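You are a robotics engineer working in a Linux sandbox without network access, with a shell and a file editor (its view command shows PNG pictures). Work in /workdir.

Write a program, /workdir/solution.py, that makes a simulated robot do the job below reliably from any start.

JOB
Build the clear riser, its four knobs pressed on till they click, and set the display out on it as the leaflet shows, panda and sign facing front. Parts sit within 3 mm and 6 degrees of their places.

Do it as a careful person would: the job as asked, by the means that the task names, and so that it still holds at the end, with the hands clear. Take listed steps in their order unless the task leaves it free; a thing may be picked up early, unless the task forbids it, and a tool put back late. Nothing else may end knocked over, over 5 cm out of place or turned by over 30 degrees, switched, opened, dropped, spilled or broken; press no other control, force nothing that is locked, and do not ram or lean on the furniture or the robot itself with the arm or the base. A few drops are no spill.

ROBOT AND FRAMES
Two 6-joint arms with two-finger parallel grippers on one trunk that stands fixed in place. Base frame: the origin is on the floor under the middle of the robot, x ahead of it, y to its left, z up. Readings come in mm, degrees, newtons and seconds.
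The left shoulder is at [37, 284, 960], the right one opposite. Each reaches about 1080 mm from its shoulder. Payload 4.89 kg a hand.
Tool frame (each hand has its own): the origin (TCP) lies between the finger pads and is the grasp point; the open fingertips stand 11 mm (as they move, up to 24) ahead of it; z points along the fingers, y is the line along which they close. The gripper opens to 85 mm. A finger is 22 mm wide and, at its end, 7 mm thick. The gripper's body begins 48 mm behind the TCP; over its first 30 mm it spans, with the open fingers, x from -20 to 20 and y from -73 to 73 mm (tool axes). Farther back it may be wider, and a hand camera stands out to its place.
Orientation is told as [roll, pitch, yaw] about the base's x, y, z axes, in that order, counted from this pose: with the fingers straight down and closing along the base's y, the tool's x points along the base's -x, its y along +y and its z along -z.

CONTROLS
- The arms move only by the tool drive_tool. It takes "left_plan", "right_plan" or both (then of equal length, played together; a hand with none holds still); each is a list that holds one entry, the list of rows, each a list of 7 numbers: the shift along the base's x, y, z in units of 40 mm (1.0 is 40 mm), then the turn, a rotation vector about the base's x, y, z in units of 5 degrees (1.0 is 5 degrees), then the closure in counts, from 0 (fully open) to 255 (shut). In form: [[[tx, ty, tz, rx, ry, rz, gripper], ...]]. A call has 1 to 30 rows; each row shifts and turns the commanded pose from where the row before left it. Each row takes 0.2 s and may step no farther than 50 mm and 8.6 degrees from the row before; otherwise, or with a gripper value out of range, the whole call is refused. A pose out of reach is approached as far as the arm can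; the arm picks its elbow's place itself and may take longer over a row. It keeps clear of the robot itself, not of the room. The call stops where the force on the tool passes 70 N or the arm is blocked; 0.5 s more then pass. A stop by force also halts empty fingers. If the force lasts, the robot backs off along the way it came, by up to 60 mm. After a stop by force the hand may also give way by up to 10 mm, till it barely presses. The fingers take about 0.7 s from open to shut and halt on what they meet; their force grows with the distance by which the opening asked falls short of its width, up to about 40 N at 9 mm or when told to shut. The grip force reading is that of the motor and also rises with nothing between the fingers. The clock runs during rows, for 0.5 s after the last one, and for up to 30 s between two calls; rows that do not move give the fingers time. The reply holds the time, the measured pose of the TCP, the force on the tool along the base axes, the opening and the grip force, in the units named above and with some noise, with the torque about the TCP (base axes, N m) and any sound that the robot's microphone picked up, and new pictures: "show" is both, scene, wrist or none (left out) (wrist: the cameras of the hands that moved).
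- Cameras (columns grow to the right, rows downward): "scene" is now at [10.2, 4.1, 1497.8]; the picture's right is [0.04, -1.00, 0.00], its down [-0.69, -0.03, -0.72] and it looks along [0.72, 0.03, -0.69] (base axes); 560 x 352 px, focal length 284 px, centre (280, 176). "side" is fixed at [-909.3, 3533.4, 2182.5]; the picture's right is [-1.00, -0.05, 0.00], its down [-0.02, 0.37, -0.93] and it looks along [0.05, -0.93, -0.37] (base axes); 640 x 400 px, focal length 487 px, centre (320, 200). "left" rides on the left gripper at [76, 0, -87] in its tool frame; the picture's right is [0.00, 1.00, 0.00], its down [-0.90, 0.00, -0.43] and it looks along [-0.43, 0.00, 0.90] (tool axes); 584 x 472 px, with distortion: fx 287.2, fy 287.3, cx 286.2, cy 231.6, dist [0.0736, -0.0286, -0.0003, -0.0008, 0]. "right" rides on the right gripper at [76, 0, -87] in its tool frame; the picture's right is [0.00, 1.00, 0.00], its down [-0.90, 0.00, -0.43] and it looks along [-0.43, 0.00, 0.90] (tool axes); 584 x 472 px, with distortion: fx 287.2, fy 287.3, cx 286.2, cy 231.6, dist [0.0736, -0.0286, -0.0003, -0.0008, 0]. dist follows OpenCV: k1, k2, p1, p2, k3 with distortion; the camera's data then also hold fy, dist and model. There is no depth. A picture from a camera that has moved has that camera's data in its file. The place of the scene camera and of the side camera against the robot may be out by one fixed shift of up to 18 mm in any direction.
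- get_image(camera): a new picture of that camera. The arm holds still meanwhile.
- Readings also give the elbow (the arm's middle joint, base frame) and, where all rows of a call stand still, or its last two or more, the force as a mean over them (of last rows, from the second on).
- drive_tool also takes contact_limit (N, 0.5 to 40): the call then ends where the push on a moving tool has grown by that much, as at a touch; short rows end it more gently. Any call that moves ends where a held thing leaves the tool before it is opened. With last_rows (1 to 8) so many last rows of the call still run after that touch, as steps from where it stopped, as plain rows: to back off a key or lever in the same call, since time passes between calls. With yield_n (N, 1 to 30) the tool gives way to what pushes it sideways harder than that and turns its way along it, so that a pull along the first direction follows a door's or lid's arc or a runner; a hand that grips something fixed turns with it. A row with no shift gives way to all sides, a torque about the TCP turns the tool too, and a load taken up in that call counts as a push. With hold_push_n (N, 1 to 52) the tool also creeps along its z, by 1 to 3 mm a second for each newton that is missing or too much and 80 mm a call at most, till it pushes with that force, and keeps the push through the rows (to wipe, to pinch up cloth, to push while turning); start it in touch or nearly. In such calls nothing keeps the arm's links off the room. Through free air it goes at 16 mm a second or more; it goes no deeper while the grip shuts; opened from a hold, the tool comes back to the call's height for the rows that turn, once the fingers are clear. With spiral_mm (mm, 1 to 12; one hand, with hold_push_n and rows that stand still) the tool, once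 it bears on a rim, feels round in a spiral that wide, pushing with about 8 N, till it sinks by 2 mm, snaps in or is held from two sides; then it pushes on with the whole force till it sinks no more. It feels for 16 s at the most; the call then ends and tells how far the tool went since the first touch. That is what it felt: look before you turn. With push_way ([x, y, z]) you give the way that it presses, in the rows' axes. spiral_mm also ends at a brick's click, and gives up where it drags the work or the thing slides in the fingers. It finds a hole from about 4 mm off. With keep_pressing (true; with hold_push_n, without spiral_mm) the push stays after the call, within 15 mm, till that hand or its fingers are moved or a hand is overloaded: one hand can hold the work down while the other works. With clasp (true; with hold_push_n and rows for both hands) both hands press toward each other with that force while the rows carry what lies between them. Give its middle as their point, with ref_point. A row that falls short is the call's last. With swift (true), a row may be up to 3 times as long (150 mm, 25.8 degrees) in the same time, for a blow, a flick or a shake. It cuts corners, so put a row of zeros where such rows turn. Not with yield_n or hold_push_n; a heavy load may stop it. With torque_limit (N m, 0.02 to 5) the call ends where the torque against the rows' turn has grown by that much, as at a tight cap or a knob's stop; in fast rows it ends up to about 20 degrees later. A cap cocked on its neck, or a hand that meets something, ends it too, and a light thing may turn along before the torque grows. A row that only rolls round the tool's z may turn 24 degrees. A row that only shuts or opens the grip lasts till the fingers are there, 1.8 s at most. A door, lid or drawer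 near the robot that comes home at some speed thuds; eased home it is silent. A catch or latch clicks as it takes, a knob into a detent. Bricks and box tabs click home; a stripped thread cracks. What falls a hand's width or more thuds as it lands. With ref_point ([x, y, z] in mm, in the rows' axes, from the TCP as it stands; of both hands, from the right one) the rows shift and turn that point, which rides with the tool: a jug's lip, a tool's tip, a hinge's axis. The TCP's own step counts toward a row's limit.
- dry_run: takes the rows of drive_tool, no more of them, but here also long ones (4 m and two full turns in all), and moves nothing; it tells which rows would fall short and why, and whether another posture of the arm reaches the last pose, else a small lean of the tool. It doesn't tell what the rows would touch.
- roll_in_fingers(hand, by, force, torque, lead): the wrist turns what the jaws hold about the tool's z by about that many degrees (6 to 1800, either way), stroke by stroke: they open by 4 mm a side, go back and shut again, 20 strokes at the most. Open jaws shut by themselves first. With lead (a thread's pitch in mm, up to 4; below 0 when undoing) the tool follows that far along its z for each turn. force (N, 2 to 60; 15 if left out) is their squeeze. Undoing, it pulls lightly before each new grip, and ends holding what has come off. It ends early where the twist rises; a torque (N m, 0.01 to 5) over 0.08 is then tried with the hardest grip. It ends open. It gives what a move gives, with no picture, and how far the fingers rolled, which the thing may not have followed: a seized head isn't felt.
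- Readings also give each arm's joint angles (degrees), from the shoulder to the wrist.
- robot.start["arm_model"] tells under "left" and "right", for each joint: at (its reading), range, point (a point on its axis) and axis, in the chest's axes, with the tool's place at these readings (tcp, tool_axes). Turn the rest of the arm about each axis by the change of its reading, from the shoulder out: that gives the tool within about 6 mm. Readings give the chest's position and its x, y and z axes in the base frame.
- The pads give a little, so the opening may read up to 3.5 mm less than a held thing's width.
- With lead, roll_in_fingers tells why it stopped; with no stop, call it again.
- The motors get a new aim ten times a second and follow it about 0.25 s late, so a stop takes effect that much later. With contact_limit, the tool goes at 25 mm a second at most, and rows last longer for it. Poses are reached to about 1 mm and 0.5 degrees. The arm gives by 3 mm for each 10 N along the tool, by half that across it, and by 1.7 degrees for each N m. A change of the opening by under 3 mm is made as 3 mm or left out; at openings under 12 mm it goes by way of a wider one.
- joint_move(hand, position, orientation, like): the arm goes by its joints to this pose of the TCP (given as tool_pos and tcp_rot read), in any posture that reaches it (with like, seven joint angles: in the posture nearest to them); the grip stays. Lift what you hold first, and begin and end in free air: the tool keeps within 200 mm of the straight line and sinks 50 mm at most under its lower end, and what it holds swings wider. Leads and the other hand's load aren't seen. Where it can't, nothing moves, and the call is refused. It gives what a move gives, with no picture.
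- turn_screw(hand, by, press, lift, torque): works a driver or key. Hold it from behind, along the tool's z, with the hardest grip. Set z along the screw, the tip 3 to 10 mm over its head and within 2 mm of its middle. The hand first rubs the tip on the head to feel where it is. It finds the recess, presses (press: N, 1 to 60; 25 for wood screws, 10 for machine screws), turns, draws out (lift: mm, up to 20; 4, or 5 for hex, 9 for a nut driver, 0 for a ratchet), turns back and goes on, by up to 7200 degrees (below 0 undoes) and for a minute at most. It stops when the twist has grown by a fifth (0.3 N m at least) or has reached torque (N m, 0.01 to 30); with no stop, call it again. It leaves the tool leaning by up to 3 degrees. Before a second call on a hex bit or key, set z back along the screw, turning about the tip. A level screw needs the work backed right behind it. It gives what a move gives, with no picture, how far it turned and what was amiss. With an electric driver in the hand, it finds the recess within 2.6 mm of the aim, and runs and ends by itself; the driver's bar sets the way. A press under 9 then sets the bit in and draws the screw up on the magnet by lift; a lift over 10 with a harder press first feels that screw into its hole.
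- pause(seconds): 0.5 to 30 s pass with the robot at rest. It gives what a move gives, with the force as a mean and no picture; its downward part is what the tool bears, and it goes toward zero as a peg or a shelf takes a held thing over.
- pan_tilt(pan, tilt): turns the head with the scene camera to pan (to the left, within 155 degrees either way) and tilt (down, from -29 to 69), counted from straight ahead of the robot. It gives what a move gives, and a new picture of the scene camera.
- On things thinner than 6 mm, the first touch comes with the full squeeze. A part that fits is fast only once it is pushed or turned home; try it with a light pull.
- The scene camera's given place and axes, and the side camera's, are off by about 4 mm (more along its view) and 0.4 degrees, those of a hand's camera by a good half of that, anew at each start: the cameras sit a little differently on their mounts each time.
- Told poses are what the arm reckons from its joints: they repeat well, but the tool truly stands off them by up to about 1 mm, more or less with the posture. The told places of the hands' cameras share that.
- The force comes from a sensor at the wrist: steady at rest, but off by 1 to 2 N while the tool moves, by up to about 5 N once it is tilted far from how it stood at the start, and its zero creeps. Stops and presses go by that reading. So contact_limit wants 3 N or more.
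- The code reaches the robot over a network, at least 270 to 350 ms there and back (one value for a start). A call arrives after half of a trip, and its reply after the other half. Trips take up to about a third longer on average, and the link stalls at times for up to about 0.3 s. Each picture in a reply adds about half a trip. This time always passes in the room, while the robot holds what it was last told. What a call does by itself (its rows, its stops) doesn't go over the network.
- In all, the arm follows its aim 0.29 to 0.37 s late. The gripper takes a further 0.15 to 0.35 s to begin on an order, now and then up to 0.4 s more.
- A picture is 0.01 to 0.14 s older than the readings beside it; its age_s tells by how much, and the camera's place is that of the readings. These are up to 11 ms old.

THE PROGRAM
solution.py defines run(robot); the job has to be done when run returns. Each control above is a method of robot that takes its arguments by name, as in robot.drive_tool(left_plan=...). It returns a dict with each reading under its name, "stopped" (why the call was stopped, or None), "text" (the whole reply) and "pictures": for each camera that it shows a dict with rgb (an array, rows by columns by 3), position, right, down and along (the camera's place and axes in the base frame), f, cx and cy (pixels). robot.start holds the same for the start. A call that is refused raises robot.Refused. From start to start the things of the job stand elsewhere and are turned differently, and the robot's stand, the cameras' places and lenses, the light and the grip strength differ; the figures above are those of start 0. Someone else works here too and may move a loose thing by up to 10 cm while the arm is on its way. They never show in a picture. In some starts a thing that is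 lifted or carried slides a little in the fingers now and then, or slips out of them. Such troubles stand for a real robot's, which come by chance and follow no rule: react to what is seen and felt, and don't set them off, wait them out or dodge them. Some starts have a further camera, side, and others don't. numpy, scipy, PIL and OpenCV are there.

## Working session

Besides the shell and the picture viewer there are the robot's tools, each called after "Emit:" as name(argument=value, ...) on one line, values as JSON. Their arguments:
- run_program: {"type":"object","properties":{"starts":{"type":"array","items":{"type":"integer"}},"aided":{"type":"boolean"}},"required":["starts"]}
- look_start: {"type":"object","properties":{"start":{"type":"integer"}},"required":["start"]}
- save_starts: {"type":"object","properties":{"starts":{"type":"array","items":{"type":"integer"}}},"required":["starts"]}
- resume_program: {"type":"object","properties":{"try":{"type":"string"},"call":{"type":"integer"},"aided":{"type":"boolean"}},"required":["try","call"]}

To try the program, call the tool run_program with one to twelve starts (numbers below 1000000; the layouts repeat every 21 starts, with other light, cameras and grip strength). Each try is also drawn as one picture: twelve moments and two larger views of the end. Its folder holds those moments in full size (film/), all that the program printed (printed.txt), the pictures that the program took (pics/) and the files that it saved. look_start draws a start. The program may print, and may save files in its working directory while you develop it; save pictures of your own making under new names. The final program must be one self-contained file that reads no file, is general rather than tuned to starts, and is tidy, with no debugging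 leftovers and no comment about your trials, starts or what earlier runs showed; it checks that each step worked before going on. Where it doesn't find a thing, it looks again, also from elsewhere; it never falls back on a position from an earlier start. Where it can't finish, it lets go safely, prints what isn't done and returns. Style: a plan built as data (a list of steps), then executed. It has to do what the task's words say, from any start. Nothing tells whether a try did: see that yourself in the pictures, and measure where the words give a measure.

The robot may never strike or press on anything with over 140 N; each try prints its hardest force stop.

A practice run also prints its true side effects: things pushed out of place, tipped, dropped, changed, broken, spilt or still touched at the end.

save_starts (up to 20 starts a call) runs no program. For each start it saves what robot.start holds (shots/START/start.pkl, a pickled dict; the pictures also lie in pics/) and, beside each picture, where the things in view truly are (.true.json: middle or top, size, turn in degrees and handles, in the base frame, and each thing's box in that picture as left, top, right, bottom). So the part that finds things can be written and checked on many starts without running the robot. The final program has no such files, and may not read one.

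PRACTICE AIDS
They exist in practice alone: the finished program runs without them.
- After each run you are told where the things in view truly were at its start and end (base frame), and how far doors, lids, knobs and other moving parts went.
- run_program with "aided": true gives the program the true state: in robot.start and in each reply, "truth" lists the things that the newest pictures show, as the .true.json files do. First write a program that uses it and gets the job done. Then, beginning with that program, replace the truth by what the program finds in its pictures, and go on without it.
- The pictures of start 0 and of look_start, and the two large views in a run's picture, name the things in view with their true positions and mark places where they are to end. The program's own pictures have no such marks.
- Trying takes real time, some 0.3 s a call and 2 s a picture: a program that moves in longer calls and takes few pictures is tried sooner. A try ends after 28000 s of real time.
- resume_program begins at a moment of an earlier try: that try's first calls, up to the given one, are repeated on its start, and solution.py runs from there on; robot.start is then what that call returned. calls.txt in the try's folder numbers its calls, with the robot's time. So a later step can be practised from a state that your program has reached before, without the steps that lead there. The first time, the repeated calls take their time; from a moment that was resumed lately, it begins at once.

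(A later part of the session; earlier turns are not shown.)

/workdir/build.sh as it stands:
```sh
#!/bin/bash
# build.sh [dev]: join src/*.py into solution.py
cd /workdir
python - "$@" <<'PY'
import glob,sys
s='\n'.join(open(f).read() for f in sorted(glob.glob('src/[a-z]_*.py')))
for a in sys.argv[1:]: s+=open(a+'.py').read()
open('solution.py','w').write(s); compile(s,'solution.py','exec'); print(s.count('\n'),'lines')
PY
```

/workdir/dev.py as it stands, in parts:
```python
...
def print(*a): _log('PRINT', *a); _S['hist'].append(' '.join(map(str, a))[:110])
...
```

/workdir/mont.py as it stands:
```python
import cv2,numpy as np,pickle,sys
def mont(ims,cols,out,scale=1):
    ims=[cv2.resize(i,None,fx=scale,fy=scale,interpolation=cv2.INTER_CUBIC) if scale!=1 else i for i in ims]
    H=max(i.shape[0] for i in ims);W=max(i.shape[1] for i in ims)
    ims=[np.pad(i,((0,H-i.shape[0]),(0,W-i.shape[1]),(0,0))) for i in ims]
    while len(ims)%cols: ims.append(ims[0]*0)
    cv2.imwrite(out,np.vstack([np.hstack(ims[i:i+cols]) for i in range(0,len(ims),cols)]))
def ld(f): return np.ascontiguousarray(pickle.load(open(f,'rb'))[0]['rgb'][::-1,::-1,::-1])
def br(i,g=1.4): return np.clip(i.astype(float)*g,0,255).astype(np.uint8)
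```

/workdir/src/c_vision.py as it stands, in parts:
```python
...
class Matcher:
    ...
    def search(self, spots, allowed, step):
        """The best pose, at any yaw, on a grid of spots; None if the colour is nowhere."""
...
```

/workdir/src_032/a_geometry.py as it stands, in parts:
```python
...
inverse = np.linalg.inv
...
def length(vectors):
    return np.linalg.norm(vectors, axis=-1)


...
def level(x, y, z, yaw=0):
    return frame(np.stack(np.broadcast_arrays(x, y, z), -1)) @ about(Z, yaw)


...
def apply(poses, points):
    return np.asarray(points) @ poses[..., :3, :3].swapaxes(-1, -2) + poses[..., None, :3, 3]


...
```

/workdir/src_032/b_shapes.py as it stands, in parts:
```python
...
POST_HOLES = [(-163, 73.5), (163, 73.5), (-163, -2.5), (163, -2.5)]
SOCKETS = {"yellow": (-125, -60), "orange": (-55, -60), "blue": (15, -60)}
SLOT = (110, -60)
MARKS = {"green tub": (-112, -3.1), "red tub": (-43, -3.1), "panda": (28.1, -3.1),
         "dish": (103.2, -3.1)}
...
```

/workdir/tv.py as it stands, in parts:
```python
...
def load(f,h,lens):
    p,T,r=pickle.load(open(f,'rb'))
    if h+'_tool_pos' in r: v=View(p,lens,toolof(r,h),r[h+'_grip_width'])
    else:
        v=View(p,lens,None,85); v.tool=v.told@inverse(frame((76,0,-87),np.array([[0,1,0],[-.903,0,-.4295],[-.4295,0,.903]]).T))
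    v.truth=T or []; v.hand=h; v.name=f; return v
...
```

```bash
cd /workdir && sed -n 526,648p runs/032_start99/log.txt | cut -c1-200
```

```text
 963.4   look p089_check_l 
 963.4   confirm plinth True n 484 share 0.65 like 0.35 [807.6  58.8 740. ] -89.9 err [0.5 0.8 0. ] yaw 0.1 tilt 0.0/0
 963.4   confirm red tub True n 127 share 0.82 like 0.54 [838.9 101.9 850. ] -89.6 err [-0.1 -0.1 -0. ] yaw 0.4 tilt 0.0/0
 963.4 STEP set the dish on its mark call 361
 963.4   plan dish upright [ 699.6 -214.6  740. ] -> [840.2 -44.3 850. ] R c1.2 w56 o71 | lean 0 roll -50 spare 257 | lean 0 roll 17 spare 46 0.2s
 970.0   #362 l 24 d [-209.2  418.    76.6] g 98  -> [629.1, 519.9, 1059.8] F [-0.1, -0.5, -0.3] w 52.8 0.1 
 974.6   #363 r 17 d [  71.2  305.2 -257.1] g 44  -> [699.8, -214.3, 802.9] F [0.0, -1.2, 0.9] w 70.8 0.1 
 974.6   look p090_take_r 
 974.6   confirm dish True n 98 share 0.65 like 0.94 [ 699.2 -214.8  740. ] 146.1 err [ 0.2 -0.8  0. ] yaw 0.1 tilt 0.0/0
 976.4   #365 r 2 d [-0.6 -0.5  0. ] g 44  -> [699.1, -215.0, 803.0] F [0.4, -0.8, 0.4] w 70.8 0.0 
 979.3   #366 r 10 d [  0.1   0.2 -41.5] g 44 {'contact_limit': 6} -> [699.2, -214.9, 761.8] F [0.9, 0.1, -0.1] w 70.8 0.1 
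 981.4   #367 r 4 d [0. 0. 0.] g 101  -> [699.2, -214.9, 761.8] F [1.2, 0.4, 0.0] w 56.5 18.9 
 987.3   #368 r 25 d [141.  170.6 158. ] g 101  -> [839.5, -44.7, 919.4] F [0.5, -0.4, -0.5] w 56.5 19.0 
 987.3   look p091_set_down_r held err [ 0.5 -0.7 -0.4] yaw 1.0 tilt 0.2/0
 987.3   confirm plinth True n 459 share 0.46 like 0.36 [807.8  57.9 740. ] -89.9 err [ 0.7 -0.1  0. ] yaw 0.1 tilt 0.0/0
 989.2   #370 r 2 d [ 0.9 -0.6  0. ] g 101  -> [840.5, -44.9, 919.1] F [0.2, -0.4, 0.1] w 56.5 19.0 
 993.6   #371 r 16 d [ -0.1  -0.4 -49.3] g 101 {'contact_limit': 4} -> [840.9, -44.6, 871.8] F [0.4, -0.7, 1.1] w 56.5 19.4 stopped in row 16: TOUCH
 995.7   #372 r 4 d [0. 0. 0.] g 65  -> [840.9, -44.6, 871.8] F [0.3, -0.7, 0.6] w 63.2 0.1 
 997.4   #373 r 4 d [ 0.   0.  41.7] g 65  -> [840.2, -45.1, 913.5] F [-0.2, -0.8, 0.3] w 63.2 0.2 
 997.4   look p092_check_r 
 997.4   confirm plinth True n 435 share 0.53 like 0.43 [808.   57.8 740. ] -89.9 err [ 0.9 -0.2  0. ] yaw 0.1 tilt 0.0/0
 997.4   confirm dish True n 97 share 0.65 like 0.94 [841.  -44.2 850. ] 89.5 err [ 1.  -0.2  0. ] yaw 0.5 tilt 0.0/0
 997.4 STEP set the panda on its mark call 374
 997.4   plan panda upright [ 832.7 -388.6  740. ] -> [840.4  29.8 850. ] R c3.6 w49 o64 | lean 5 roll 7 spare 133 | lean 5 roll 141 spare 31 0.1s
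1001.8   #375 r 14 d [  -8.3 -347.4  -50.5] g 64  -> [832.6, -392.5, 862.9] F [0.4, -0.1, 0.2] w 63.2 0.0 
1001.8   look p093_take_r 
1001.8   confirm panda True n 195 share 0.81 like 0.87 [ 832.  -388.1  740. ] 15.3 err [-0.  -1.1 -0.5] yaw 0.3 tilt 0.0/0
1003.8   #377 r 2 d [-1.4  0.5  0. ] g 64  -> [831.3, -392.2, 863.0] F [0.5, -0.5, 0.5] w 63.2 0.0 
1008.8   #378 r 20 d [ -0.1   0.2 -90.4] g 64 {'contact_limit': 6} -> [831.4, -391.5, 772.4] F [0.6, -0.5, 1.2] w 63.2 0.1 stopped in row 20: TOUCH
1010.9   #379 r 4 d [0. 0. 0.] g 144  -> [831.4, -391.5, 772.6] F [0.3, 0.0, 1.7] w 48.8 29.0 
1017.9   #380 r 30 d [  4.8 371.1 212.8] g 144  -> [836.3, -21.5, 985.0] F [1.1, 0.2, -0.3] w 48.8 28.7 
1019.8   #381 r 5 d [-6.3 49.3 21.3] g 144  -> [830.2, 27.6, 1006.4] F [0.8, -0.8, -0.5] w 48.8 28.9 
1019.8   look p094_set_down_r held err [ 0.7 -1.1 -0.7] yaw -0.0 tilt 0.3/0
1019.8   confirm plinth True n 286 share 0.52 like 0.32 [808.1  57.6 740. ] -89.9 err [ 1.  -0.4  0. ] yaw 0.1 tilt 0.0/0
1021.7   #383 r 2 d [0.  1.1 0. ] g 144  -> [829.8, 28.3, 1005.9] F [0.5, 0.1, 0.2] w 48.8 28.8 
1028.5   #384 r 30 d [   7.2    2.9 -123.8] g 144 {'contact_limit': 4} -> [837.2, 31.2, 883.3] F [0.5, -0.5, 1.2] w 48.8 28.5 
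1029.6   #385 r 1 d [ 0.   0.  -1.5] g 144 {'contact_limit': 4} -> [837.2, 31.0, 882.6] F [0.6, 0.0, 2.3] w 48.8 28.8 
1031.8   #386 r 4 d [0. 0. 0.] g 88  -> [837.2, 30.9, 882.3] F [0.5, -0.4, 3.6] w 55.2 0.1 
1033.9   #387 r 6 d [ 0.   0.  98.9] g 88  -> [836.6, 31.2, 980.8] F [1.0, -0.3, 1.1] w 55.5 0.0 
1033.9   look p095_check_r 
1033.9   confirm plinth True n 260 share 0.48 like 0.32 [808.   57.2 740. ] -89.9 err [ 0.9 -0.8  0. ] yaw 0.1 tilt 0.0/0
1033.9   confirm panda True n 179 share 0.76 like 0.78 [840.6  28.8 850. ] -90.4 err [ 0.6 -1.2 -0.5] yaw -0.4 tilt 0.0/0
1033.9 STEP lay truffle 1 in the dish call 388
1033.9   plan truffle upright [ 916.9 -306.   740. ] -> [841.1 -44.8 854. ] R c0.5 w21 o36 | lean 0 roll -76 spare 61 | lean 0 roll -73 spare 43 0.3s
1042.2   #389 r 30 d [  80.3 -337.2 -173.2] g 146  -> [917.6, -304.8, 807.5] F [1.0, -0.7, 0.4] w 36.5 0.1 
1043.5   #390 r 2 d [0. 0. 0.] g 146  -> [917.6, -304.8, 807.6] F [0.8, -0.9, 0.6] w 36.5 0.0 
1043.5   look p096_take_r 
1043.5   confirm truffle True n 61 share 0.80 like 0.74 [ 916.2 -306.   740. ] 0.0 err [ 0.2 -1.  -0.3] yaw 0.0 tilt 0.0/0
1045.4   #392 r 2 d [-1.4 -1.2  0. ] g 146  -> [916.7, -305.6, 807.7] F [0.7, -0.6, 0.1] w 36.5 0.0 
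1048.3   #393 r 10 d [ -0.5  -0.4 -40.4] g 146 {'contact_limit': 6} -> [915.7, -306.4, 767.3] F [0.4, -0.5, 0.4] w 36.5 0.1 
1050.6   #394 r 4 d [0. 0. 0.] g 198  -> [915.8, -306.6, 767.5] F [0.6, -0.8, 0.7] w 22.0 18.1 
1056.7   #395 r 26 d [-74.7 261.1 151.2] g 198  -> [840.9, -45.2, 917.8] F [1.1, -0.5, 0.3] w 22.0 18.5 
1056.7   look p097_set_down_r held err [ 0.9 -1.6 -0. ] yaw 0.0 tilt 0.4/0
1056.7   confirm plinth True n 244 share 0.49 like 0.42 [808.1  57.4 740. ] -89.9 err [ 1.  -0.6  0. ] yaw 0.1 tilt 0.0/0
1056.7   confirm dish True n 63 share 0.70 like 0.88 [840.6 -44.4 850. ] 89.5 err [ 0.6 -0.4  0. ] yaw 0.5 tilt 0.0/0
1058.6   #397 r 2 d [-0.3  0.1  0. ] g 198  -> [841.0, -45.4, 918.0] F [1.0, -0.7, 0.0] w 22.0 18.0 
1062.3   #398 r 14 d [ -0.4   0.3 -38.5] g 198 {'contact_limit': 4} -> [840.4, -45.3, 881.5] F [0.1, -0.7, 3.3] w 22.0 17.5 
1064.4   #399 r 4 d [0. 0. 0.] g 168  -> [840.5, -45.3, 879.5] F [1.1, -0.6, 0.1] w 28.8 0.0 
1066.2   #400 r 4 d [ 0.   0.  42.8] g 168  -> [840.6, -45.3, 922.6] F [0.5, 0.0, 0.6] w 28.8 0.0 
1066.2   look p098_check_r 
1066.2   confirm plinth True n 270 share 0.53 like 0.36 [808.4  57.2 740. ] -89.9 err [ 1.3 -0.8  0. ] yaw 0.1 tilt 0.0/0
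1066.2   confirm dish True n 72 share 0.71 like 0.73 [840.7 -44.6 850. ] 89.5 err [ 0.7 -0.6  0. ] yaw 0.5 tilt 0.0/0
1066.2   confirm truffle True n 59 share 0.79 like 0.70 [840.5 -44.6 854. ] 14.5 err [ 0.5 -1.6 -0.3] yaw 0.0 tilt 0.0/0
1066.2 STEP lay truffle 2 in the dish call 401
1066.2   plan truffle upright [ 911.7 -385.7  740. ] -> [811.7 -44.3 854. ] R c4.3 w21 o36 | lean 0 roll 8 spare 74 | lean 0 roll 18 spare 69 0.2s
1072.4   #402 r 20 d [  71.1 -340.4 -114.3] g 146  -> [910.5, -385.9, 807.9] F [0.4, -0.7, 0.2] w 36.8 0.1 
1072.4   look p099_take_r 
1072.4   confirm truffle True n 67 share 0.88 like 0.66 [ 910.7 -385.2  740. ] 0.0 err [-0.3 -1.2 -0.3] yaw 0.0 tilt 0.0/0
1074.2   #404 r 2 d [0.2 0.7 0. ] g 146  -> [910.5, -385.9, 808.0] F [1.0, -1.2, 0.5] w 36.8 0.1 
1077.1   #405 r 10 d [  0.2   0.7 -40.7] g 146 {'contact_limit': 6} -> [910.8, -384.2, 767.7] F [1.0, -0.9, 0.4] w 36.8 0.0 
1079.4   #406 r 4 d [0. 0. 0.] g 198  -> [910.9, -384.3, 767.8] F [1.3, -0.5, 0.4] w 21.2 18.6 
1086.3   #407 r 30 d [-99.3 340.  154.6] g 198  -> [812.2, -44.0, 922.9] F [0.9, -0.6, -0.2] w 21.2 18.2 
1087.4   #408 r 1 d [0. 0. 0.] g 198  -> [812.3, -44.2, 922.6] F [0.9, -0.7, -0.2] w 21.2 18.3 
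1087.4   look p100_set_down_r held err [ 0.3 -1.2  0.5] yaw 0.0 tilt 0.1/0
1087.4   confirm plinth True n 467 share 0.54 like 0.53 [808.3  57.2 740. ] -89.9 err [ 1.2 -0.8  0. ] yaw 0.1 tilt 0.0/0
1087.4   confirm dish True n 68 share 0.82 like 0.96 [840.7 -44.3 850. ] 89.5 err [ 0.7 -0.3  0. ] yaw 0.5 tilt 0.0/0
1089.3   #410 r 2 d [-0.6  0.1  0. ] g 198  -> [812.3, -44.2, 922.7] F [1.0, -0.7, -0.4] w 21.2 18.3 
1092.6   #411 r 12 d [ -0.6   0.1 -33.4] g 198 {'contact_limit': 4} -> [811.3, -44.3, 889.3] F [0.5, -0.7, -0.1] w 21.2 18.7 
1094.7   #412 r 4 d [0. 0. 0.] g 170  -> [811.2, -44.3, 889.2] F [0.7, -0.6, 0.7] w 28.5 0.0 
1096.5   #413 r 4 d [ 0.   0.  38.8] g 170  -> [811.6, -44.4, 928.4] F [1.2, -0.7, 0.7] w 28.5 0.0 
1096.5   look p101_check_r 
1096.5   confirm plinth True n 451 share 0.53 like 0.49 [808.1  57.2 740. ] -89.9 err [ 1.  -0.9  0. ] yaw 0.1 tilt 0.0/0
1096.5   confirm dish True n 75 share 0.87 like 0.95 [840.8 -44.4 850. ] 89.5 err [ 0.8 -0.4  0. ] yaw 0.5 tilt 0.0/0
1096.5   confirm truffle True n 53 share 0.73 like 0.72 [811.2 -43.3 854. ] 14.5 err [ 0.2 -1.3 -0.3] yaw -0.0 tilt 0.0/0
1096.5 STEP lay truffle 3 in the dish call 414
1096.5   plan truffle upright [ 710.6 -456.3  740. ] -> [869.8 -44.6 854. ] R c4.6 w21 o36 | lean 5 roll 15 spare 297 | lean 5 roll 17 spare 38 0.2s
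1101.7   #415 r 16 d [-101.5 -411.6 -119.2] g 146  -> [709.2, -455.9, 808.7] F [1.0, -1.2, 0.8] w 36.5 0.0 
1101.7   look p102_take_r 
1101.7   confirm truffle True n 61 share 0.78 like 0.80 [ 709.8 -455.9  740. ] 0.0 err [-0.2 -0.9 -0.3] yaw -0.0 tilt 0.0/0
1103.5   #417 r 2 d [0.2 0.3 0. ] g 146  -> [710.4, -455.9, 808.8] F [0.5, -0.6, 1.1] w 36.5 0.1 
1106.4   #418 r 10 d [ -1.    0.3 -40.7] g 146 {'contact_limit': 6} -> [709.3, -455.3, 768.3] F [1.3, -1.1, 1.0] w 36.5 0.1 
1108.5   #419 r 4 d [0. 0. 0.] g 198  -> [709.3, -455.4, 768.4] F [1.7, -1.0, 1.0] w 21.2 18.9 
1115.6   #420 r 30 d [145.7 374.7 155.6] g 198  -> [854.9, -81.1, 923.7] F [1.9, -1.3, 1.0] w 21.2 18.7 
1117.3   #421 r 4 d [14.  36.   1.6] g 198  -> [868.8, -44.9, 925.4] F [0.7, -1.0, 0.7] w 21.2 18.6 
1117.3   look p103_set_down_r held err [ 0.6 -0.9 -0.3] yaw -0.0 tilt 0.3/1
1117.3   confirm plinth True n 200 share 0.50 like 0.20 [807.8  57.9 740. ] -89.9 err [ 0.7 -0.1  0. ] yaw 0.1 tilt 0.0/0
1117.3   confirm dish True n 85 share 0.68 like 0.96 [840.8 -43.9 850. ] 89.5 err [0.8 0.1 0. ] yaw 0.5 tilt 0.0/0
1119.2   #423 r 2 d [0.3 0.8 0. ] g 198  -> [868.9, -44.1, 925.5] F [1.4, -0.9, 0.8] w 21.2 19.0 
1122.7   #424 r 13 d [  0.2  -0.  -35.6] g 198 {'contact_limit': 4} -> [869.0, -43.8, 889.8] F [0.9, -0.7, 0.5] w 21.2 18.0 
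1124.8   #425 r 4 d [0. 0. 0.] g 170  -> [868.9, -43.8, 889.8] F [0.7, -0.6, 0.5] w 28.5 0.0 
1126.5   #426 r 4 d [ 0.   0.  40.7] g 170  -> [869.3, -44.0, 930.4] F [0.7, -0.4, 0.9] w 28.5 0.0 
1126.5   look p104_check_r 
1126.5   confirm plinth True n 210 share 0.48 like 0.13 [807.6  58.  740. ] -89.9 err [0.5 0.  0. ] yaw 0.1 tilt 0.0/0
1126.5   confirm dish True n 98 share 0.69 like 0.97 [840.7 -44.  850. ] 89.5 err [0.7 0.  0. ] yaw 0.5 tilt 0.0/0
1126.5   confirm truffle True n 55 share 0.73 like 0.73 [869.4 -43.7 854. ] 29.5 err [ 0.4 -0.7 -0.3] yaw 0.0 tilt 0.0/0
1126.5 STEP look the display over call 427
1130.1   #428 r 10 d [-117.9  177.7   86.5] g 170  -> [751.0, 133.7, 1017.5] F [1.1, -0.8, 0.7] w 28.5 0.0 
1130.1   look p105_look_at_ends_r 
1133.1   #430 r 8 d [  58.8 -185.6   -0.6] g 170  -> [809.5, -52.1, 1016.5] F [0.8, -0.7, 1.0] w 28.5 0.0 
1133.1   look p106_look_at_ends_r 
1133.1   confirm plinth True n 1128 share 0.64 like 0.55 [808.2  57.6 740. ] -89.9 err [ 1.1 -0.4  0. ] yaw 0.1 tilt 0.0/0
1133.1   confirm red tub True n 210 share 0.83 like 0.63 [839.1 100.4 850. ] -89.6 err [ 0.1 -1.6 -0. ] yaw 0.4 tilt 0.0/0
1133.1   confirm green tub True n 141 share 0.89 like 0.44 [839.8 169.8 850. ] 89.6 err [-0.2 -1.2 -0. ] yaw -0.4 tilt 0.0/0
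1133.1   confirm panda True n 300 share 0.73 like 0.69 [840.9  29.2 850. ] -89.8 err [ 0.9 -0.8 -0.5] yaw 0.2 tilt 0.0/0
1133.1   confirm dish True n 174 share 0.92 like 0.96 [841.  -44.6 850. ] 89.3 err [ 1.  -0.6  0. ] yaw 0.3 tilt 0.0/0
1133.1   confirm truffle True n 71 share 0.90 like 0.82 [840.5 -44.  854. ] 14.3 err [ 0.5 -1.  -0.3] yaw 0.0 tilt 0.0/0
1133.1   confirm truffle True n 61 share 0.90 like 0.73 [869.6 -43.9 854. ] 29.3 err [ 0.6 -0.9 -0.3] yaw 0.0 tilt 0.0/0
1133.1   confirm truffle True n 53 share 0.65 like 0.77 [811.3 -42.9 854. ] 14.3 err [ 0.3 -0.9 -0.3] yaw 0.0 tilt 0.0/0
1133.1 STEP move the hands clear call 431
1138.2   #432 r 16 d [-179.5 -467.9   43.5] g 170  -> [630.5, -520.5, 1060.3] F [0.8, -0.1, 0.1] w 28.5 0.1 
1138.2 PRINT The riser is built and the display is set out.
1138.2 END cpu 106 calls 432 pics 106
1138.2 PRINT GRADE knob unseen; knob unseen; knob unseen; knob unseen; sign unseen; truffle [-2.1, 0.0, 0.2] y0 t0; truffle [-2.2, 0.0, 0.2] y0 t0; BAD truffle [-3.3, 0.0, 0.2] y0 t0
```

```bash
cd /workdir && cat > t57.py <<'EOF'
"""lateral miss at the end of each lowering"""
import re,glob,sys,numpy as np
np.set_printoptions(precision=2,suppress=True,linewidth=180)
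R=[]
for d in sorted(sum([glob.glob(f'runs/{r}_start*') for r in sys.argv[1:]],[])):
    last={}; step=''; prev={}
    for l in open(d+'/log.txt'):
        if 'STEP' in l: step=l.split('STEP')[1]
        m=re.search(r'#\d+ ([lr]) (\d+) d \[(.*?)\] g (\d+) (.*?)-> \[(.*?)\] F \[(.*?)\] w (\S+) (\S+)',l)
        if not m: continue
        h=m[1]; dd=np.array(m[3].split(),float); p=np.array(m[6].split(','),float)
        if h in last and "'contact_limit': 4" in m[5] and ('mark' in step or 'truffle' in step) and int(m[2])<30 and dd[2]<-15 and np.abs(dd[:2]).max()<2 and h in prev:
            R.append([h=='l',*(p-last[h]-dd)[:2],*dd[:2],*prev[h][:2],dd[2],'truffle' in step])
        prev[h]=dd; last[h]=p
R=np.array(R,float)
for h in (0,1):
  for t in (0,1):
    r=R[(R[:,0]==h)&(R[:,-1]==t)]
    if len(r)<3: continue
    print('LR'[1-h],'truffle' if t else 'other',len(r),'miss mean',r[:,1:3].mean(0),'sd',r[:,1:3].std(0),'max',np.abs(r[:,1:3]).max(0))
for k in (0,1):
    A=np.c_[np.ones(len(R)),R[:,3+k],R[:,5+k]]; c=np.linalg.lstsq(A,R[:,1+k],rcond=None)[0]; print(k,c,(R[:,1+k]-A@c).std(),R[:,1+k].std())
EOF
python t57.py 029 032
```

```text
R other 61 miss mean [0.26 0.05] sd [0.43 0.39] max [1.2 1. ]
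R truffle 69 miss mean [0.01 0.03] sd [0.36 0.37] max [0.8 1.1]
L other 6 miss mean [0.12 0.1 ] sd [0.53 0.08] max [0.8 0.2]
0 [0.2  0.49 0.09] 0.3681280402861153 0.41937212835960097
1 [0.04 0.4  0.05] 0.339693319844077 0.37455000795011556
```

```bash
cd /workdir && cat > t58.py <<'EOF'
"""vision error by kind and picture tag"""
import re,glob,sys,numpy as np,collections
np.set_printoptions(precision=2,suppress=True,linewidth=180)
E=collections.defaultdict(list); S=collections.defaultdict(lambda:collections.defaultdict(list))
for d in sorted(sum([glob.glob(f'runs/{r}_start*') for r in sys.argv[1:]],[])):
    tag=''
    for l in open(d+'/log.txt'):
        m=re.search(r'look p\d+_(\w+)',l)
        if m: tag=m[1]
        m=re.search(r'confirm (.*?) True .*? \[(.*?)\] \S+ err \[(.*?)\]',l)
        if m and not tag.startswith('calib'):
            e=np.array(m[3].split(),float); z=float(m[2].split()[2])
            if np.linalg.norm(e)<4:
                E[m[1],tag,z>800].append(e[:2]); S[d][m[1],z>800].append(e[:2])
for k in sorted(E):
    v=np.array(E[k])
    if len(v)>5: print(k,len(v),v.mean(0),v.std(0))
for d in S: print(d[5:],*['%s %s'%(k[0],np.mean(S[d][k],0).round(1)) for k in [('truffle',False),('truffle',True),('dish',True),('panda',True),('plinth',False)] if S[d][k]])
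EOF
python t58.py 029 032
```

```text
('blue tin', 'check_l', False) 24 [-0.57  0.54] [0.61 0.62]
('blue tin', 'take_l', False) 27 [-0.59  0.08] [0.61 0.65]
('deck', 'slide_l', False) 13 [-0.15  0.18] [0.66 0.48]
('deck', 'slide_r', False) 11 [-0.14 -0.02] [0.66 0.48]
('deck', 'take_l', False) 30 [ 0.09 -0.05] [0.61 0.66]
('deck', 'take_r', False) 18 [-0.02  0.04] [0.62 0.59]
('dish', 'check_r', True) 97 [-0.1   0.49] [0.53 0.5 ]
('dish', 'look_at_ends_r', True) 25 [0.09 0.26] [0.5  0.45]
('dish', 'set_down_r', True) 66 [-0.18  0.53] [0.49 0.53]
('dish', 'take_r', False) 24 [0.05 0.1 ] [0.52 0.51]
('dish', 'take_r', True) 8 [0.15 0.69] [0.74 0.49]
('green tub', 'check_l', True) 7 [ 0.04 -0.01] [0.59 0.71]
('green tub', 'check_r', True) 19 [-0.34  0.04] [0.62 0.58]
('green tub', 'look_at_ends_r', True) 25 [-0.53  0.04] [0.5  0.54]
('green tub', 'take_l', False) 7 [-0.11  0.11] [0.64 0.47]
('green tub', 'take_r', False) 22 [-0.25 -0.18] [0.59 0.42]
('knob', 'take_l', False) 11 [-0.15 -0.54] [0.56 0.69]
('knob', 'take_r', False) 8 [-0.45  0.06] [0.4  0.69]
('orange tin', 'check_l', False) 24 [-0.79  0.3 ] [0.62 0.59]
('orange tin', 'take_l', False) 24 [-0.8  -0.29] [0.68 0.6 ]
('panda', 'check_r', True) 22 [0.36 0.2 ] [0.45 0.59]
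('panda', 'look_at_ends_r', True) 25 [0.32 0.08] [0.51 0.57]
('panda', 'take_r', False) 28 [0.25 0.03] [0.57 0.65]
('plinth', 'check_l', False) 269 [-0.32 -0.16] [0.69 0.79]
('plinth', 'check_r', False) 170 [-0.3   0.06] [0.57 0.67]
('plinth', 'look_at_ends_l', False) 67 [-0.38 -0.22] [0.63 0.75]
('plinth', 'look_at_ends_r', False) 32 [-0.29  0.11] [0.51 0.56]
('plinth', 'press_knob_l', False) 48 [-0.39 -0.1 ] [0.69 0.7 ]
('plinth', 'press_knob_r', False) 48 [-0.23  0.09] [0.52 0.6 ]
('plinth', 'set_down_l', False) 264 [-0.29 -0.11] [0.68 0.77]
('plinth', 'set_down_r', False) 189 [-0.34  0.01] [0.56 0.63]
('plinth', 'slide_l', False) 20 [-0.51 -0.23] [0.65 0.64]
('plinth', 'take_l', False) 29 [-0.33 -0.27] [0.71 0.61]
('plinth', 'take_r', False) 13 [-0.52  0.43] [0.39 0.64]
('post', 'check_l', False) 95 [-0.24 -0.07] [0.62 0.69]
('red tub', 'check_l', True) 8 [-0.06 -0.16] [0.3 0.6]
('red tub', 'check_r', True) 21 [-0.15 -0.1 ] [0.41 0.65]
('red tub', 'look_at_ends_r', True) 25 [-0.57 -0.05] [0.47 0.72]
('red tub', 'take_r', False) 24 [-0.19 -0.14] [0.45 0.54]
('sign', 'check_r', False) 10 [-0.26 -0.94] [1.06 0.72]
('sign in holder', 'take_r', False) 10 [-0.34  0.08] [0.33 0.77]
('truffle', 'check_r', True) 69 [-0.09 -0.  ] [0.55 0.61]
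('truffle', 'look_at_ends_l', True) 6 [ 0.03 -0.18] [0.45 1.24]
('truffle', 'look_at_ends_r', True) 75 [0.03 0.19] [0.64 0.58]
('truffle', 'take_r', False) 76 [ 0.03 -0.04] [1.06 0.74]
('truffle', 'take_r', True) 7 [0.46 0.64] [1.45 0.6 ]
('yellow tin', 'check_l', False) 23 [-0.83  0.02] [0.57 0.48]
('yellow tin', 'take_l', False) 26 [-0.57 -0.06] [0.56 0.77]
029_start84 truffle [0. 1.] truffle [-0.1  0.5] dish [0.1 0.8] panda [0.2 1.1] plinth [0.2 0.4]
029_start85 truffle [0.1 0.5] truffle [-0.  0.] dish [-0.4  1. ] panda [ 0.6 -0. ] plinth [0.3 0.1]
029_start86 dish [0.8 0. ] plinth [-0.  -0.5]
029_start87 truffle [-0.5  0.4] truffle [-0.7  0.5] dish [-0.7  0.6] panda [-0.4  0.4] plinth [-1.1  0.3]
029_start88 truffle [ 0.8 -0.3] truffle [ 0.1 -0.5] dish [0.2 0.2] panda [ 0.7 -0.4] plinth [-0.5 -1.3]
029_start89 truffle [-0.9 -0.4] truffle [-0.6 -0.3] dish [-0.2  0.5] panda [-0.3 -0.7] plinth [-1.2 -0.1]
029_start90 truffle [ 0.5 -0.2] truffle [1.2 0.5] dish [1.  0.5] panda [1.  0.4] plinth [0.  0.6]
029_start91 truffle [-0.6 -0.3] truffle [-0.  -0.1] dish [-0.2  0.3] panda [0.2 0.6] plinth [ 0.4 -0.4]
029_start92 truffle [-0.9 -0.1] truffle [-0.8  0.1] dish [-0.8  0.3] panda [-0.4  0.1] plinth [-0.7  0. ]
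029_start93 truffle [-0.8 -0.1] truffle [-0.6 -0.1] dish [-0.7  0.2] panda [-0.2  0.5] plinth [-1.2 -1.1]
029_start94 truffle [1.  1.1] truffle [0.2 1. ] dish [-0.  1.] panda [0.4 1. ] plinth [-0.6 -0. ]
029_start95 dish [ 0.1 -0.2] plinth [-1.1 -0.1]
032_start100 truffle [-0.7  0.1] truffle [-0.2  0.3] dish [-0.6  0.1] panda [-0.  -0.3] plinth [-0.6 -0.3]
032_start101 truffle [-0.2 -0.5] truffle [ 0.1 -0.1] dish [0.1 0.4] panda [ 0.8 -0.7] plinth [-0.5 -0.2]
032_start102 truffle [-0.   0.4] truffle [ 0.1 -0.1] dish [0.2 0.8] panda [1.1 0.4] plinth [-0.2  0.7]
032_start103 truffle [ 0.3 -0.7] truffle [ 0.5 -0.4] dish [-0.4  0. ] panda [ 0.9 -0.4] plinth [-0.2 -0.5]
032_start105 truffle [-0.2  0.5] truffle [0.2 0.2] dish [-0.1  0.3] panda [0.1 0.4] plinth [-0.3  0. ]
032_start106 truffle [0.2 0.6] truffle [-0.1  0.7] dish [-0.2  0.7] panda [0.3 0.4] plinth [-0.4 -0.7]
032_start107 truffle [0.  0.4] truffle [-0.3  0.1] dish [-0.1  0.4] panda [0. 0.] plinth [0.2 0.8]
032_start108 truffle [ 0.1 -0.3] truffle [-0.3  0.2] dish [-0.6  0.6] panda [ 0.7 -0.2] plinth [-0.9 -0.4]
032_start96 truffle [ 1.3 -0.6] truffle [0.3 0.2] dish [-0.1  0.8] panda [0.  0.2] plinth [-0.   0.4]
032_start97 truffle [0.2 0.3] truffle [0.4 0.2] dish [0.2 0.8] panda [0.8 0.6] plinth [0.1 0.9]
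032_start98 truffle [-0.2 -0.8] truffle [ 0.3 -1. ] dish [-0.2 -0.6] panda [ 0.8 -0.5] plinth [ 0.  -0.3]
032_start99 truffle [-0.1 -1. ] truffle [ 0.4 -1.1] dish [ 0.8 -0.3] panda [ 0.8 -1. ] plinth [0.6 0.1]
```

```bash
cd /workdir && ls runs/032_start99 | grep -v '^p[0-9]' | head -20; ls runs/032_start99/film | head -20; ls runs | tail -5; cat start0/pics/000_scene.json | head -40
```

```text
calls.txt
end.pkl
endtruth.pkl
film
film.png
log.txt
pics
printed.txt
solution.py
00_0s.png
01_52s.png
02_86s.png
03_134s.png
04_222s.png
05_284s.png
06_395s.png
07_492s.png
08_682s.png
09_945s.png
10_1048s.png
11_1139s.png
032_start108
032_start96
032_start97
032_start98
032_start99
{"position": [10.2, 4.1, 1497.8], "right": [0.0418, -0.9991, 0.0], "down": [-0.6889, -0.0288, -0.7243], "along": [0.7236, 0.0303, -0.6895], "f": 283.5, "cx": 280.0, "cy": 176.0, "age_s": 0.043}
```

View /workdir/runs/032_start99/film.png

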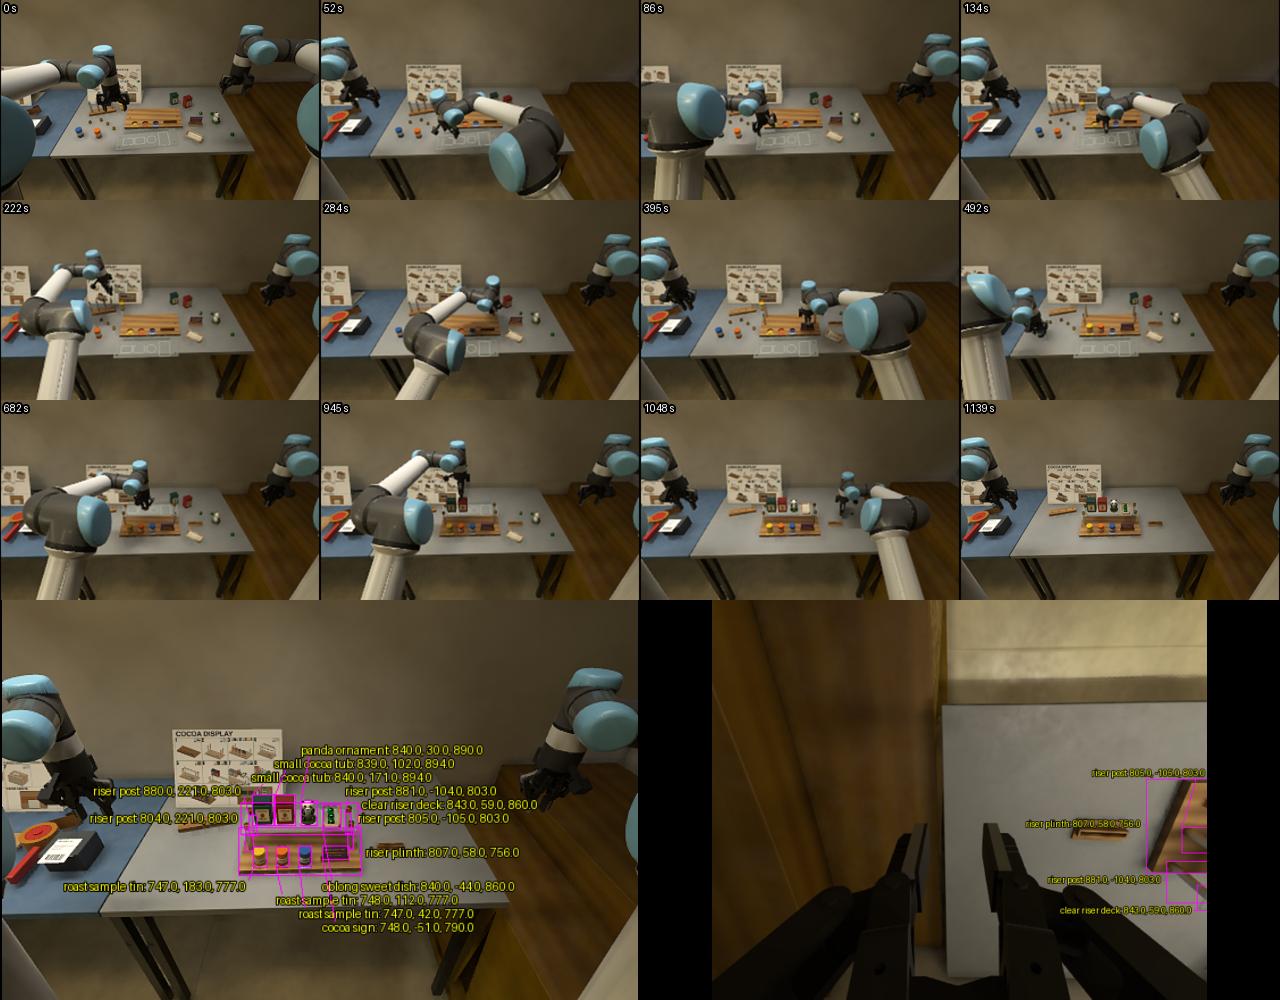

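```bash
cd /workdir && cat > t59.py <<'EOF'
import re,glob,sys,numpy as np,collections
np.set_printoptions(precision=2,suppress=True,linewidth=180)
E=collections.defaultdict(list)
for d in sorted(sum([glob.glob(f'runs/{r}_start*') for r in sys.argv[1:]],[])):
    tag=''; L=open(d+'/log.txt').read().split('\n')
    for l in L:
        m=re.search(r'look p\d+_(\w+)',l)
        if m: tag=m[1]
        m=re.search(r'confirm deck True .*? \[(.*?)\] (\S+) err \[(.*?)\]',l)
        if m and abs(abs(float(m[2]))-90)<5: E['table',float(m[2])>0].append(np.array(m[3].split(),float))
        m=re.search(r'refine deck n (\d+) share (\S+) change \[(.*?)\] \[(.*?)\] err \[(.*?)\]',l)
        if m and tag.startswith('look_at_ends'):
            c=np.array(m[3].split(),float)
            if abs(c[2])<3: E['placed change'].append(c); E['placed err'].append(np.array(m[5].split(),float))
for k,v in E.items(): v=np.array(v); print(k,len(v),v.mean(0),v.std(0))
EOF
python t59.py 029 032; grep -n -A32 "STEP lay the deck" runs/032_start99/log.txt | cut -c1-190
```

```text
('table', True) 4 [-0.4   0.65  0.  ] [0.55 0.21 0.  ]
placed change 24 [-0.07 -0.06  0.13] [0.44 0.64 0.37]
placed err 24 [ 0.08 -0.15  0.13] [0.59 0.65 0.37]
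('table', False) 63 [ 0.   -0.03  0.  ] [0.64 0.59 0.  ]
287: 518.2 STEP lay the deck on the posts call 184
288- 518.2   plan deck upright [623.5  75.9 740. ] -> [843.1  57.8 845. ] L c4.1 w4 o19 | lean 15 roll 104 spare 250 | lean 15 roll 101 spare 24 0.3s
289- 522.3   #185 l 10 d [ 27.8 125.2  57.5] g 125  -> [774.2, 168.0, 912.0] F [-0.1, 0.1, -0.3] w 43.2 0.0 
290- 522.3   look p053_look_at_ends_l 
291- 525.5   #187 l 9 d [   0.1 -220.3   -0.1] g 125  -> [774.3, -52.7, 911.4] F [0.3, 0.7, -0.7] w 43.2 0.1 
292- 525.5   look p054_look_at_ends_l 
293- 525.5   confirm plinth True n 991 share 0.65 like 0.72 [807.5  58.1 740. ] -89.9 err [0.4 0.1 0. ] yaw 0.1 tilt 0.0/0
294- 531.5   #189 l 18 d [-95.3 130.6 -54.8] g 198  -> [679.0, 78.0, 857.5] F [-0.3, 0.0, -1.0] w 19.2 0.0 
295- 531.5   look p055_take_l 
296- 531.5   confirm deck True n 275 share 0.98 like 0.98 [623.4  75.9 740. ] -89.8 err [ 0.4 -0.1  0. ] yaw 0.2 tilt 0.0/0
297- 533.4   #191 l 2 d [-0.1 -0.1  0. ] g 198  -> [679.1, 78.0, 857.4] F [-0.2, 0.2, -0.8] w 19.2 0.0 
298- 537.9   #192 l 18 d [ -0.2  -0.1 -84.8] g 198 {'contact_limit': 6} -> [678.8, 77.2, 772.1] F [-0.2, 0.6, -1.1] w 19.2 0.0 
299- 540.1   #193 l 4 d [0. 0. 0.] g 255  -> [678.9, 77.2, 772.1] F [0.0, 0.6, -1.3] w 4.0 26.0 
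300- 545.9   #194 l 24 d [219.6 -17.8 145. ] g 255  -> [898.9, 60.3, 916.8] F [-1.0, 0.6, -4.0] w 4.0 25.5 
301- 545.9   look p056_set_down_l held err [0.5 0.4 3.5] yaw -0.1 tilt 0.2/1
302- 545.9   refine deck n 248 share 0.93 change [-0.1 -0.4 -4.2] [-0.1 -0.6  0. ] err [ 0.2 -0.  -0.7] yaw -0.1 tilt 0.8/1
303- 545.9   refine deck n 248 share 0.93 change [-0.1 -0.4  1.8] [-0.1 -0.6  0. ] err [ 0.2 -0.  -0.7] yaw -0.1 tilt 0.8/1
304- 545.9   refine deck n 248 share 0.93 change [-0.1 -0.4  7.8] [-0.1 -0.6  0. ] err [ 0.2 -0.  -0.7] yaw -0.1 tilt 0.8/1
305- 545.9   refine deck n 134 share 0.53 change [ 0.5 -1.3  6.2] [-6.1 -9.6  1.2] err [-1.5  0.7 -8.5] yaw 0.5 tilt 11.5/1
306- 547.9   #196 l 2 d [ 0.2 -0.6  0. ] g 255  -> [898.5, 58.8, 917.0] F [0.0, 0.3, -3.8] w 4.0 26.0 
307- 553.2   #197 l 20 d [  0.6   0.9 -38.3] g 255 {'contact_limit': 4} -> [899.6, 60.0, 880.4] F [-0.6, -0.1, -2.7] w 4.0 25.9 stopped in row 20: TOUCH
308- 555.4   #198 l 4 d [0. 0. 0.] g 222  -> [899.0, 60.0, 880.6] F [-0.2, -0.3, -0.9] w 10.8 0.0 
309- 557.1   #199 l 4 d [ 0.   0.  46.1] g 222  -> [899.1, 59.9, 926.7] F [-0.2, 0.5, -1.6] w 10.8 0.1 
310- 561.8   #200 l 18 d [-89.9 108.3  90.2] g 222  -> [809.4, 167.8, 1016.6] F [0.1, 0.3, -0.5] w 10.8 0.1 
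311- 561.8   look p057_look_at_ends_l 
312- 565.2   #202 l 9 d [   0.3 -219.6    0.3] g 222  -> [810.5, -51.5, 1017.3] F [-0.4, 0.6, -0.6] w 10.8 0.0 
313- 565.2   look p058_look_at_ends_l 
314- 565.2   refine deck n 621 share 0.98 change [-0.1  0.3  0.4] [-0.1  0.3 -0.3] err [ 0.  -0.5  0.4] yaw -0.1 tilt 0.3/0
315- 565.2   refine deck n 621 share 0.98 change [-0.1  0.3 -5.6] [-0.1  0.3 -0.3] err [ 0.  -0.5  0.4] yaw -0.1 tilt 0.3/0
316- 565.2   refine deck n 621 share 0.98 change [ -0.1   0.3 -11.6] [-0.1  0.3 -0.3] err [ 0.  -0.5  0.4] yaw -0.1 tilt 0.3/0
317- 565.2 STEP set knob 1 on its post call 203
318- 565.2   plan knob upright [782.8 293.  740. ] -> [880.7 221.3 851.4] L c2.2 w20 o35 | lean 15 roll 40 spare 151 | lean 15 roll -66 spare 32 0.4s
319- 570.9   #204 l 15 d [ -26.5  345.7 -108.2] g 151  -> [784.0, 293.7, 908.3] F [-0.1, -0.5, -1.1] w 34.8 0.1 
```

```bash
cd /workdir && cat > t60.py <<'EOF'
from tv import *
import collections
E=collections.defaultdict(list)
for d in sorted(sum([glob.glob(f'runs/{r}_start*') for r in sys.argv[1:]],[])):
    try: T=pickle.load(open(d+'/endtruth.pkl','rb'))
    except Exception: continue
    get=lambda n:[o for o in T if n in o['name'] and 'block' not in o['name'] and 'rest' not in o['name']]
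    pl=get('plinth')[0]; P=level(*pl['centre'][:2],0,pl['yaw']); loc=lambda o:apply(inverse(P),[o['centre']])[0]
    want=[('post',(*a,803)) for a in POST_HOLES]
    pairs=[(np.array(w[:2]),min(get(n),key=lambda o:length(loc(o)-w))['centre'][:2]) for n,w in want if get(n)]
    pairs=[(a,b) for a,b in pairs if length(apply(P,[(*a,0)])[0,:2]-b)<5]
    if len(pairs)<4: continue
    f=least_squares(lambda v:np.concatenate([apply(P@level(v[0],v[1],0,v[2]),[(*a,0)])[0,:2]-b for a,b in pairs]),np.zeros(3)).x; P=P@level(f[0],f[1],0,f[2])
    m=lambda k:(MARKS[k][0],MARKS[k][1]+35.5); row={}
    for nm,n,w in [('plinth','plinth',(0,0,756)),('deck','deck',(0,35.5,860)),('gtub','tub',(*m('green tub'),894)),('rtub','tub',(*m('red tub'),894)),('panda','panda',(*m('panda'),890)),('dish','dish',(*m('dish'),860)),('sign','sign',(*SLOT,790))]+[(f'tr{y}','truffle',(m('dish')[0],m('dish')[1]+y,863.8)) for y in (0,29,-29)]+[(k,'tin',(*a,776.8)) for k,a in SOCKETS.items()]+[(f'post{i}','post',(*a,803)) for i,a in enumerate(POST_HOLES)]:
        if get(n):
            e=loc(min(get(n),key=lambda o:length(loc(o)-w)))-w
            if length(e)<6: row[nm]=e[:2]; E[nm].append(e[:2])
    for k in ('gtub','rtub','panda','dish'):
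        if k in row and 'deck' in row: E[k+'-deck'].append(row[k]-row['deck'])
for k,v in E.items(): v=np.array(v); print('%-11s n %d mean'%(k,len(v)),v.mean(0).round(2).tolist(),'sd',v.std(0).round(2).tolist(),'max %.1f'%length(v).max())
EOF
python t60.py 02? 03?; python - <<'EOF'
import pickle
for o in pickle.load(open('/workdir/runs/032_start99/endtruth.pkl','rb')):
    if 'deck' in o['name'] or 'panda' in o['name'] or 'plinth' in o['name']: print(o)
EOF
```

```text
plinth      n 49 mean [0.04, 0.21] sd [0.42, 0.35] max 1.2
deck        n 47 mean [0.09, -0.56] sd [0.67, 0.47] max 1.8
gtub        n 45 mean [0.19, 0.23] sd [0.79, 0.83] max 2.5
rtub        n 47 mean [0.22, -0.15] sd [1.19, 0.96] max 5.8
dish        n 46 mean [-0.04, -0.2] sd [0.86, 0.9] max 3.2
tr0         n 39 mean [-0.55, -0.13] sd [0.94, 0.96] max 2.9
tr29        n 39 mean [-0.62, -0.07] sd [0.94, 1.17] max 4.4
tr-29       n 39 mean [-0.37, -0.07] sd [1.05, 1.21] max 3.9
yellow      n 48 mean [0.06, 0.79] sd [0.65, 0.67] max 2.2
orange      n 46 mean [0.59, 0.75] sd [0.84, 0.51] max 2.6
blue        n 48 mean [0.49, 0.57] sd [0.59, 0.56] max 2.1
post0       n 49 mean [0.12, -0.04] sd [0.39, 0.2] max 1.0
post1       n 49 mean [-0.1, -0.05] sd [0.34, 0.26] max 1.0
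post2       n 49 mean [0.0, 0.03] sd [0.43, 0.2] max 1.9
post3       n 49 mean [-0.03, 0.06] sd [0.34, 0.26] max 1.2
gtub-deck   n 45 mean [0.09, 0.78] sd [0.77, 0.77] max 2.6
rtub-deck   n 47 mean [0.13, 0.42] sd [1.23, 0.98] max 6.0
dish-deck   n 46 mean [-0.15, 0.34] sd [0.79, 0.94] max 2.9
panda       n 42 mean [0.36, -0.36] sd [1.09, 0.96] max 4.7
panda-deck  n 42 mean [0.28, 0.21] sd [1.14, 0.96] max 4.9
sign        n 5 mean [0.82, 0.07] sd [0.24, 0.31] max 1.1
{'name': 'riser plinth', 'centre': [807.0, 58.0, 756.0], 'size': [380.0, 190.0, 32.0], 'yaw': -90.0, 'tilt': 0, 'foot_top_z': [740.0, 772.0]}
{'name': 'clear riser deck', 'centre': [843.0, 59.0, 860.0], 'size': [360.0, 115.0, 30.0], 'yaw': -90.0, 'tilt': 0, 'foot_top_z': [845.0, 875.0]}
{'name': 'panda ornament', 'centre': [840.0, 30.0, 890.0], 'size': [52.0, 52.0, 80.0], 'yaw': -90.0, 'tilt': 0, 'foot_top_z': [850.0, 930.0]}
```

```bash
cd /workdir && ./build.sh dev
```

```text
2138 lines
```

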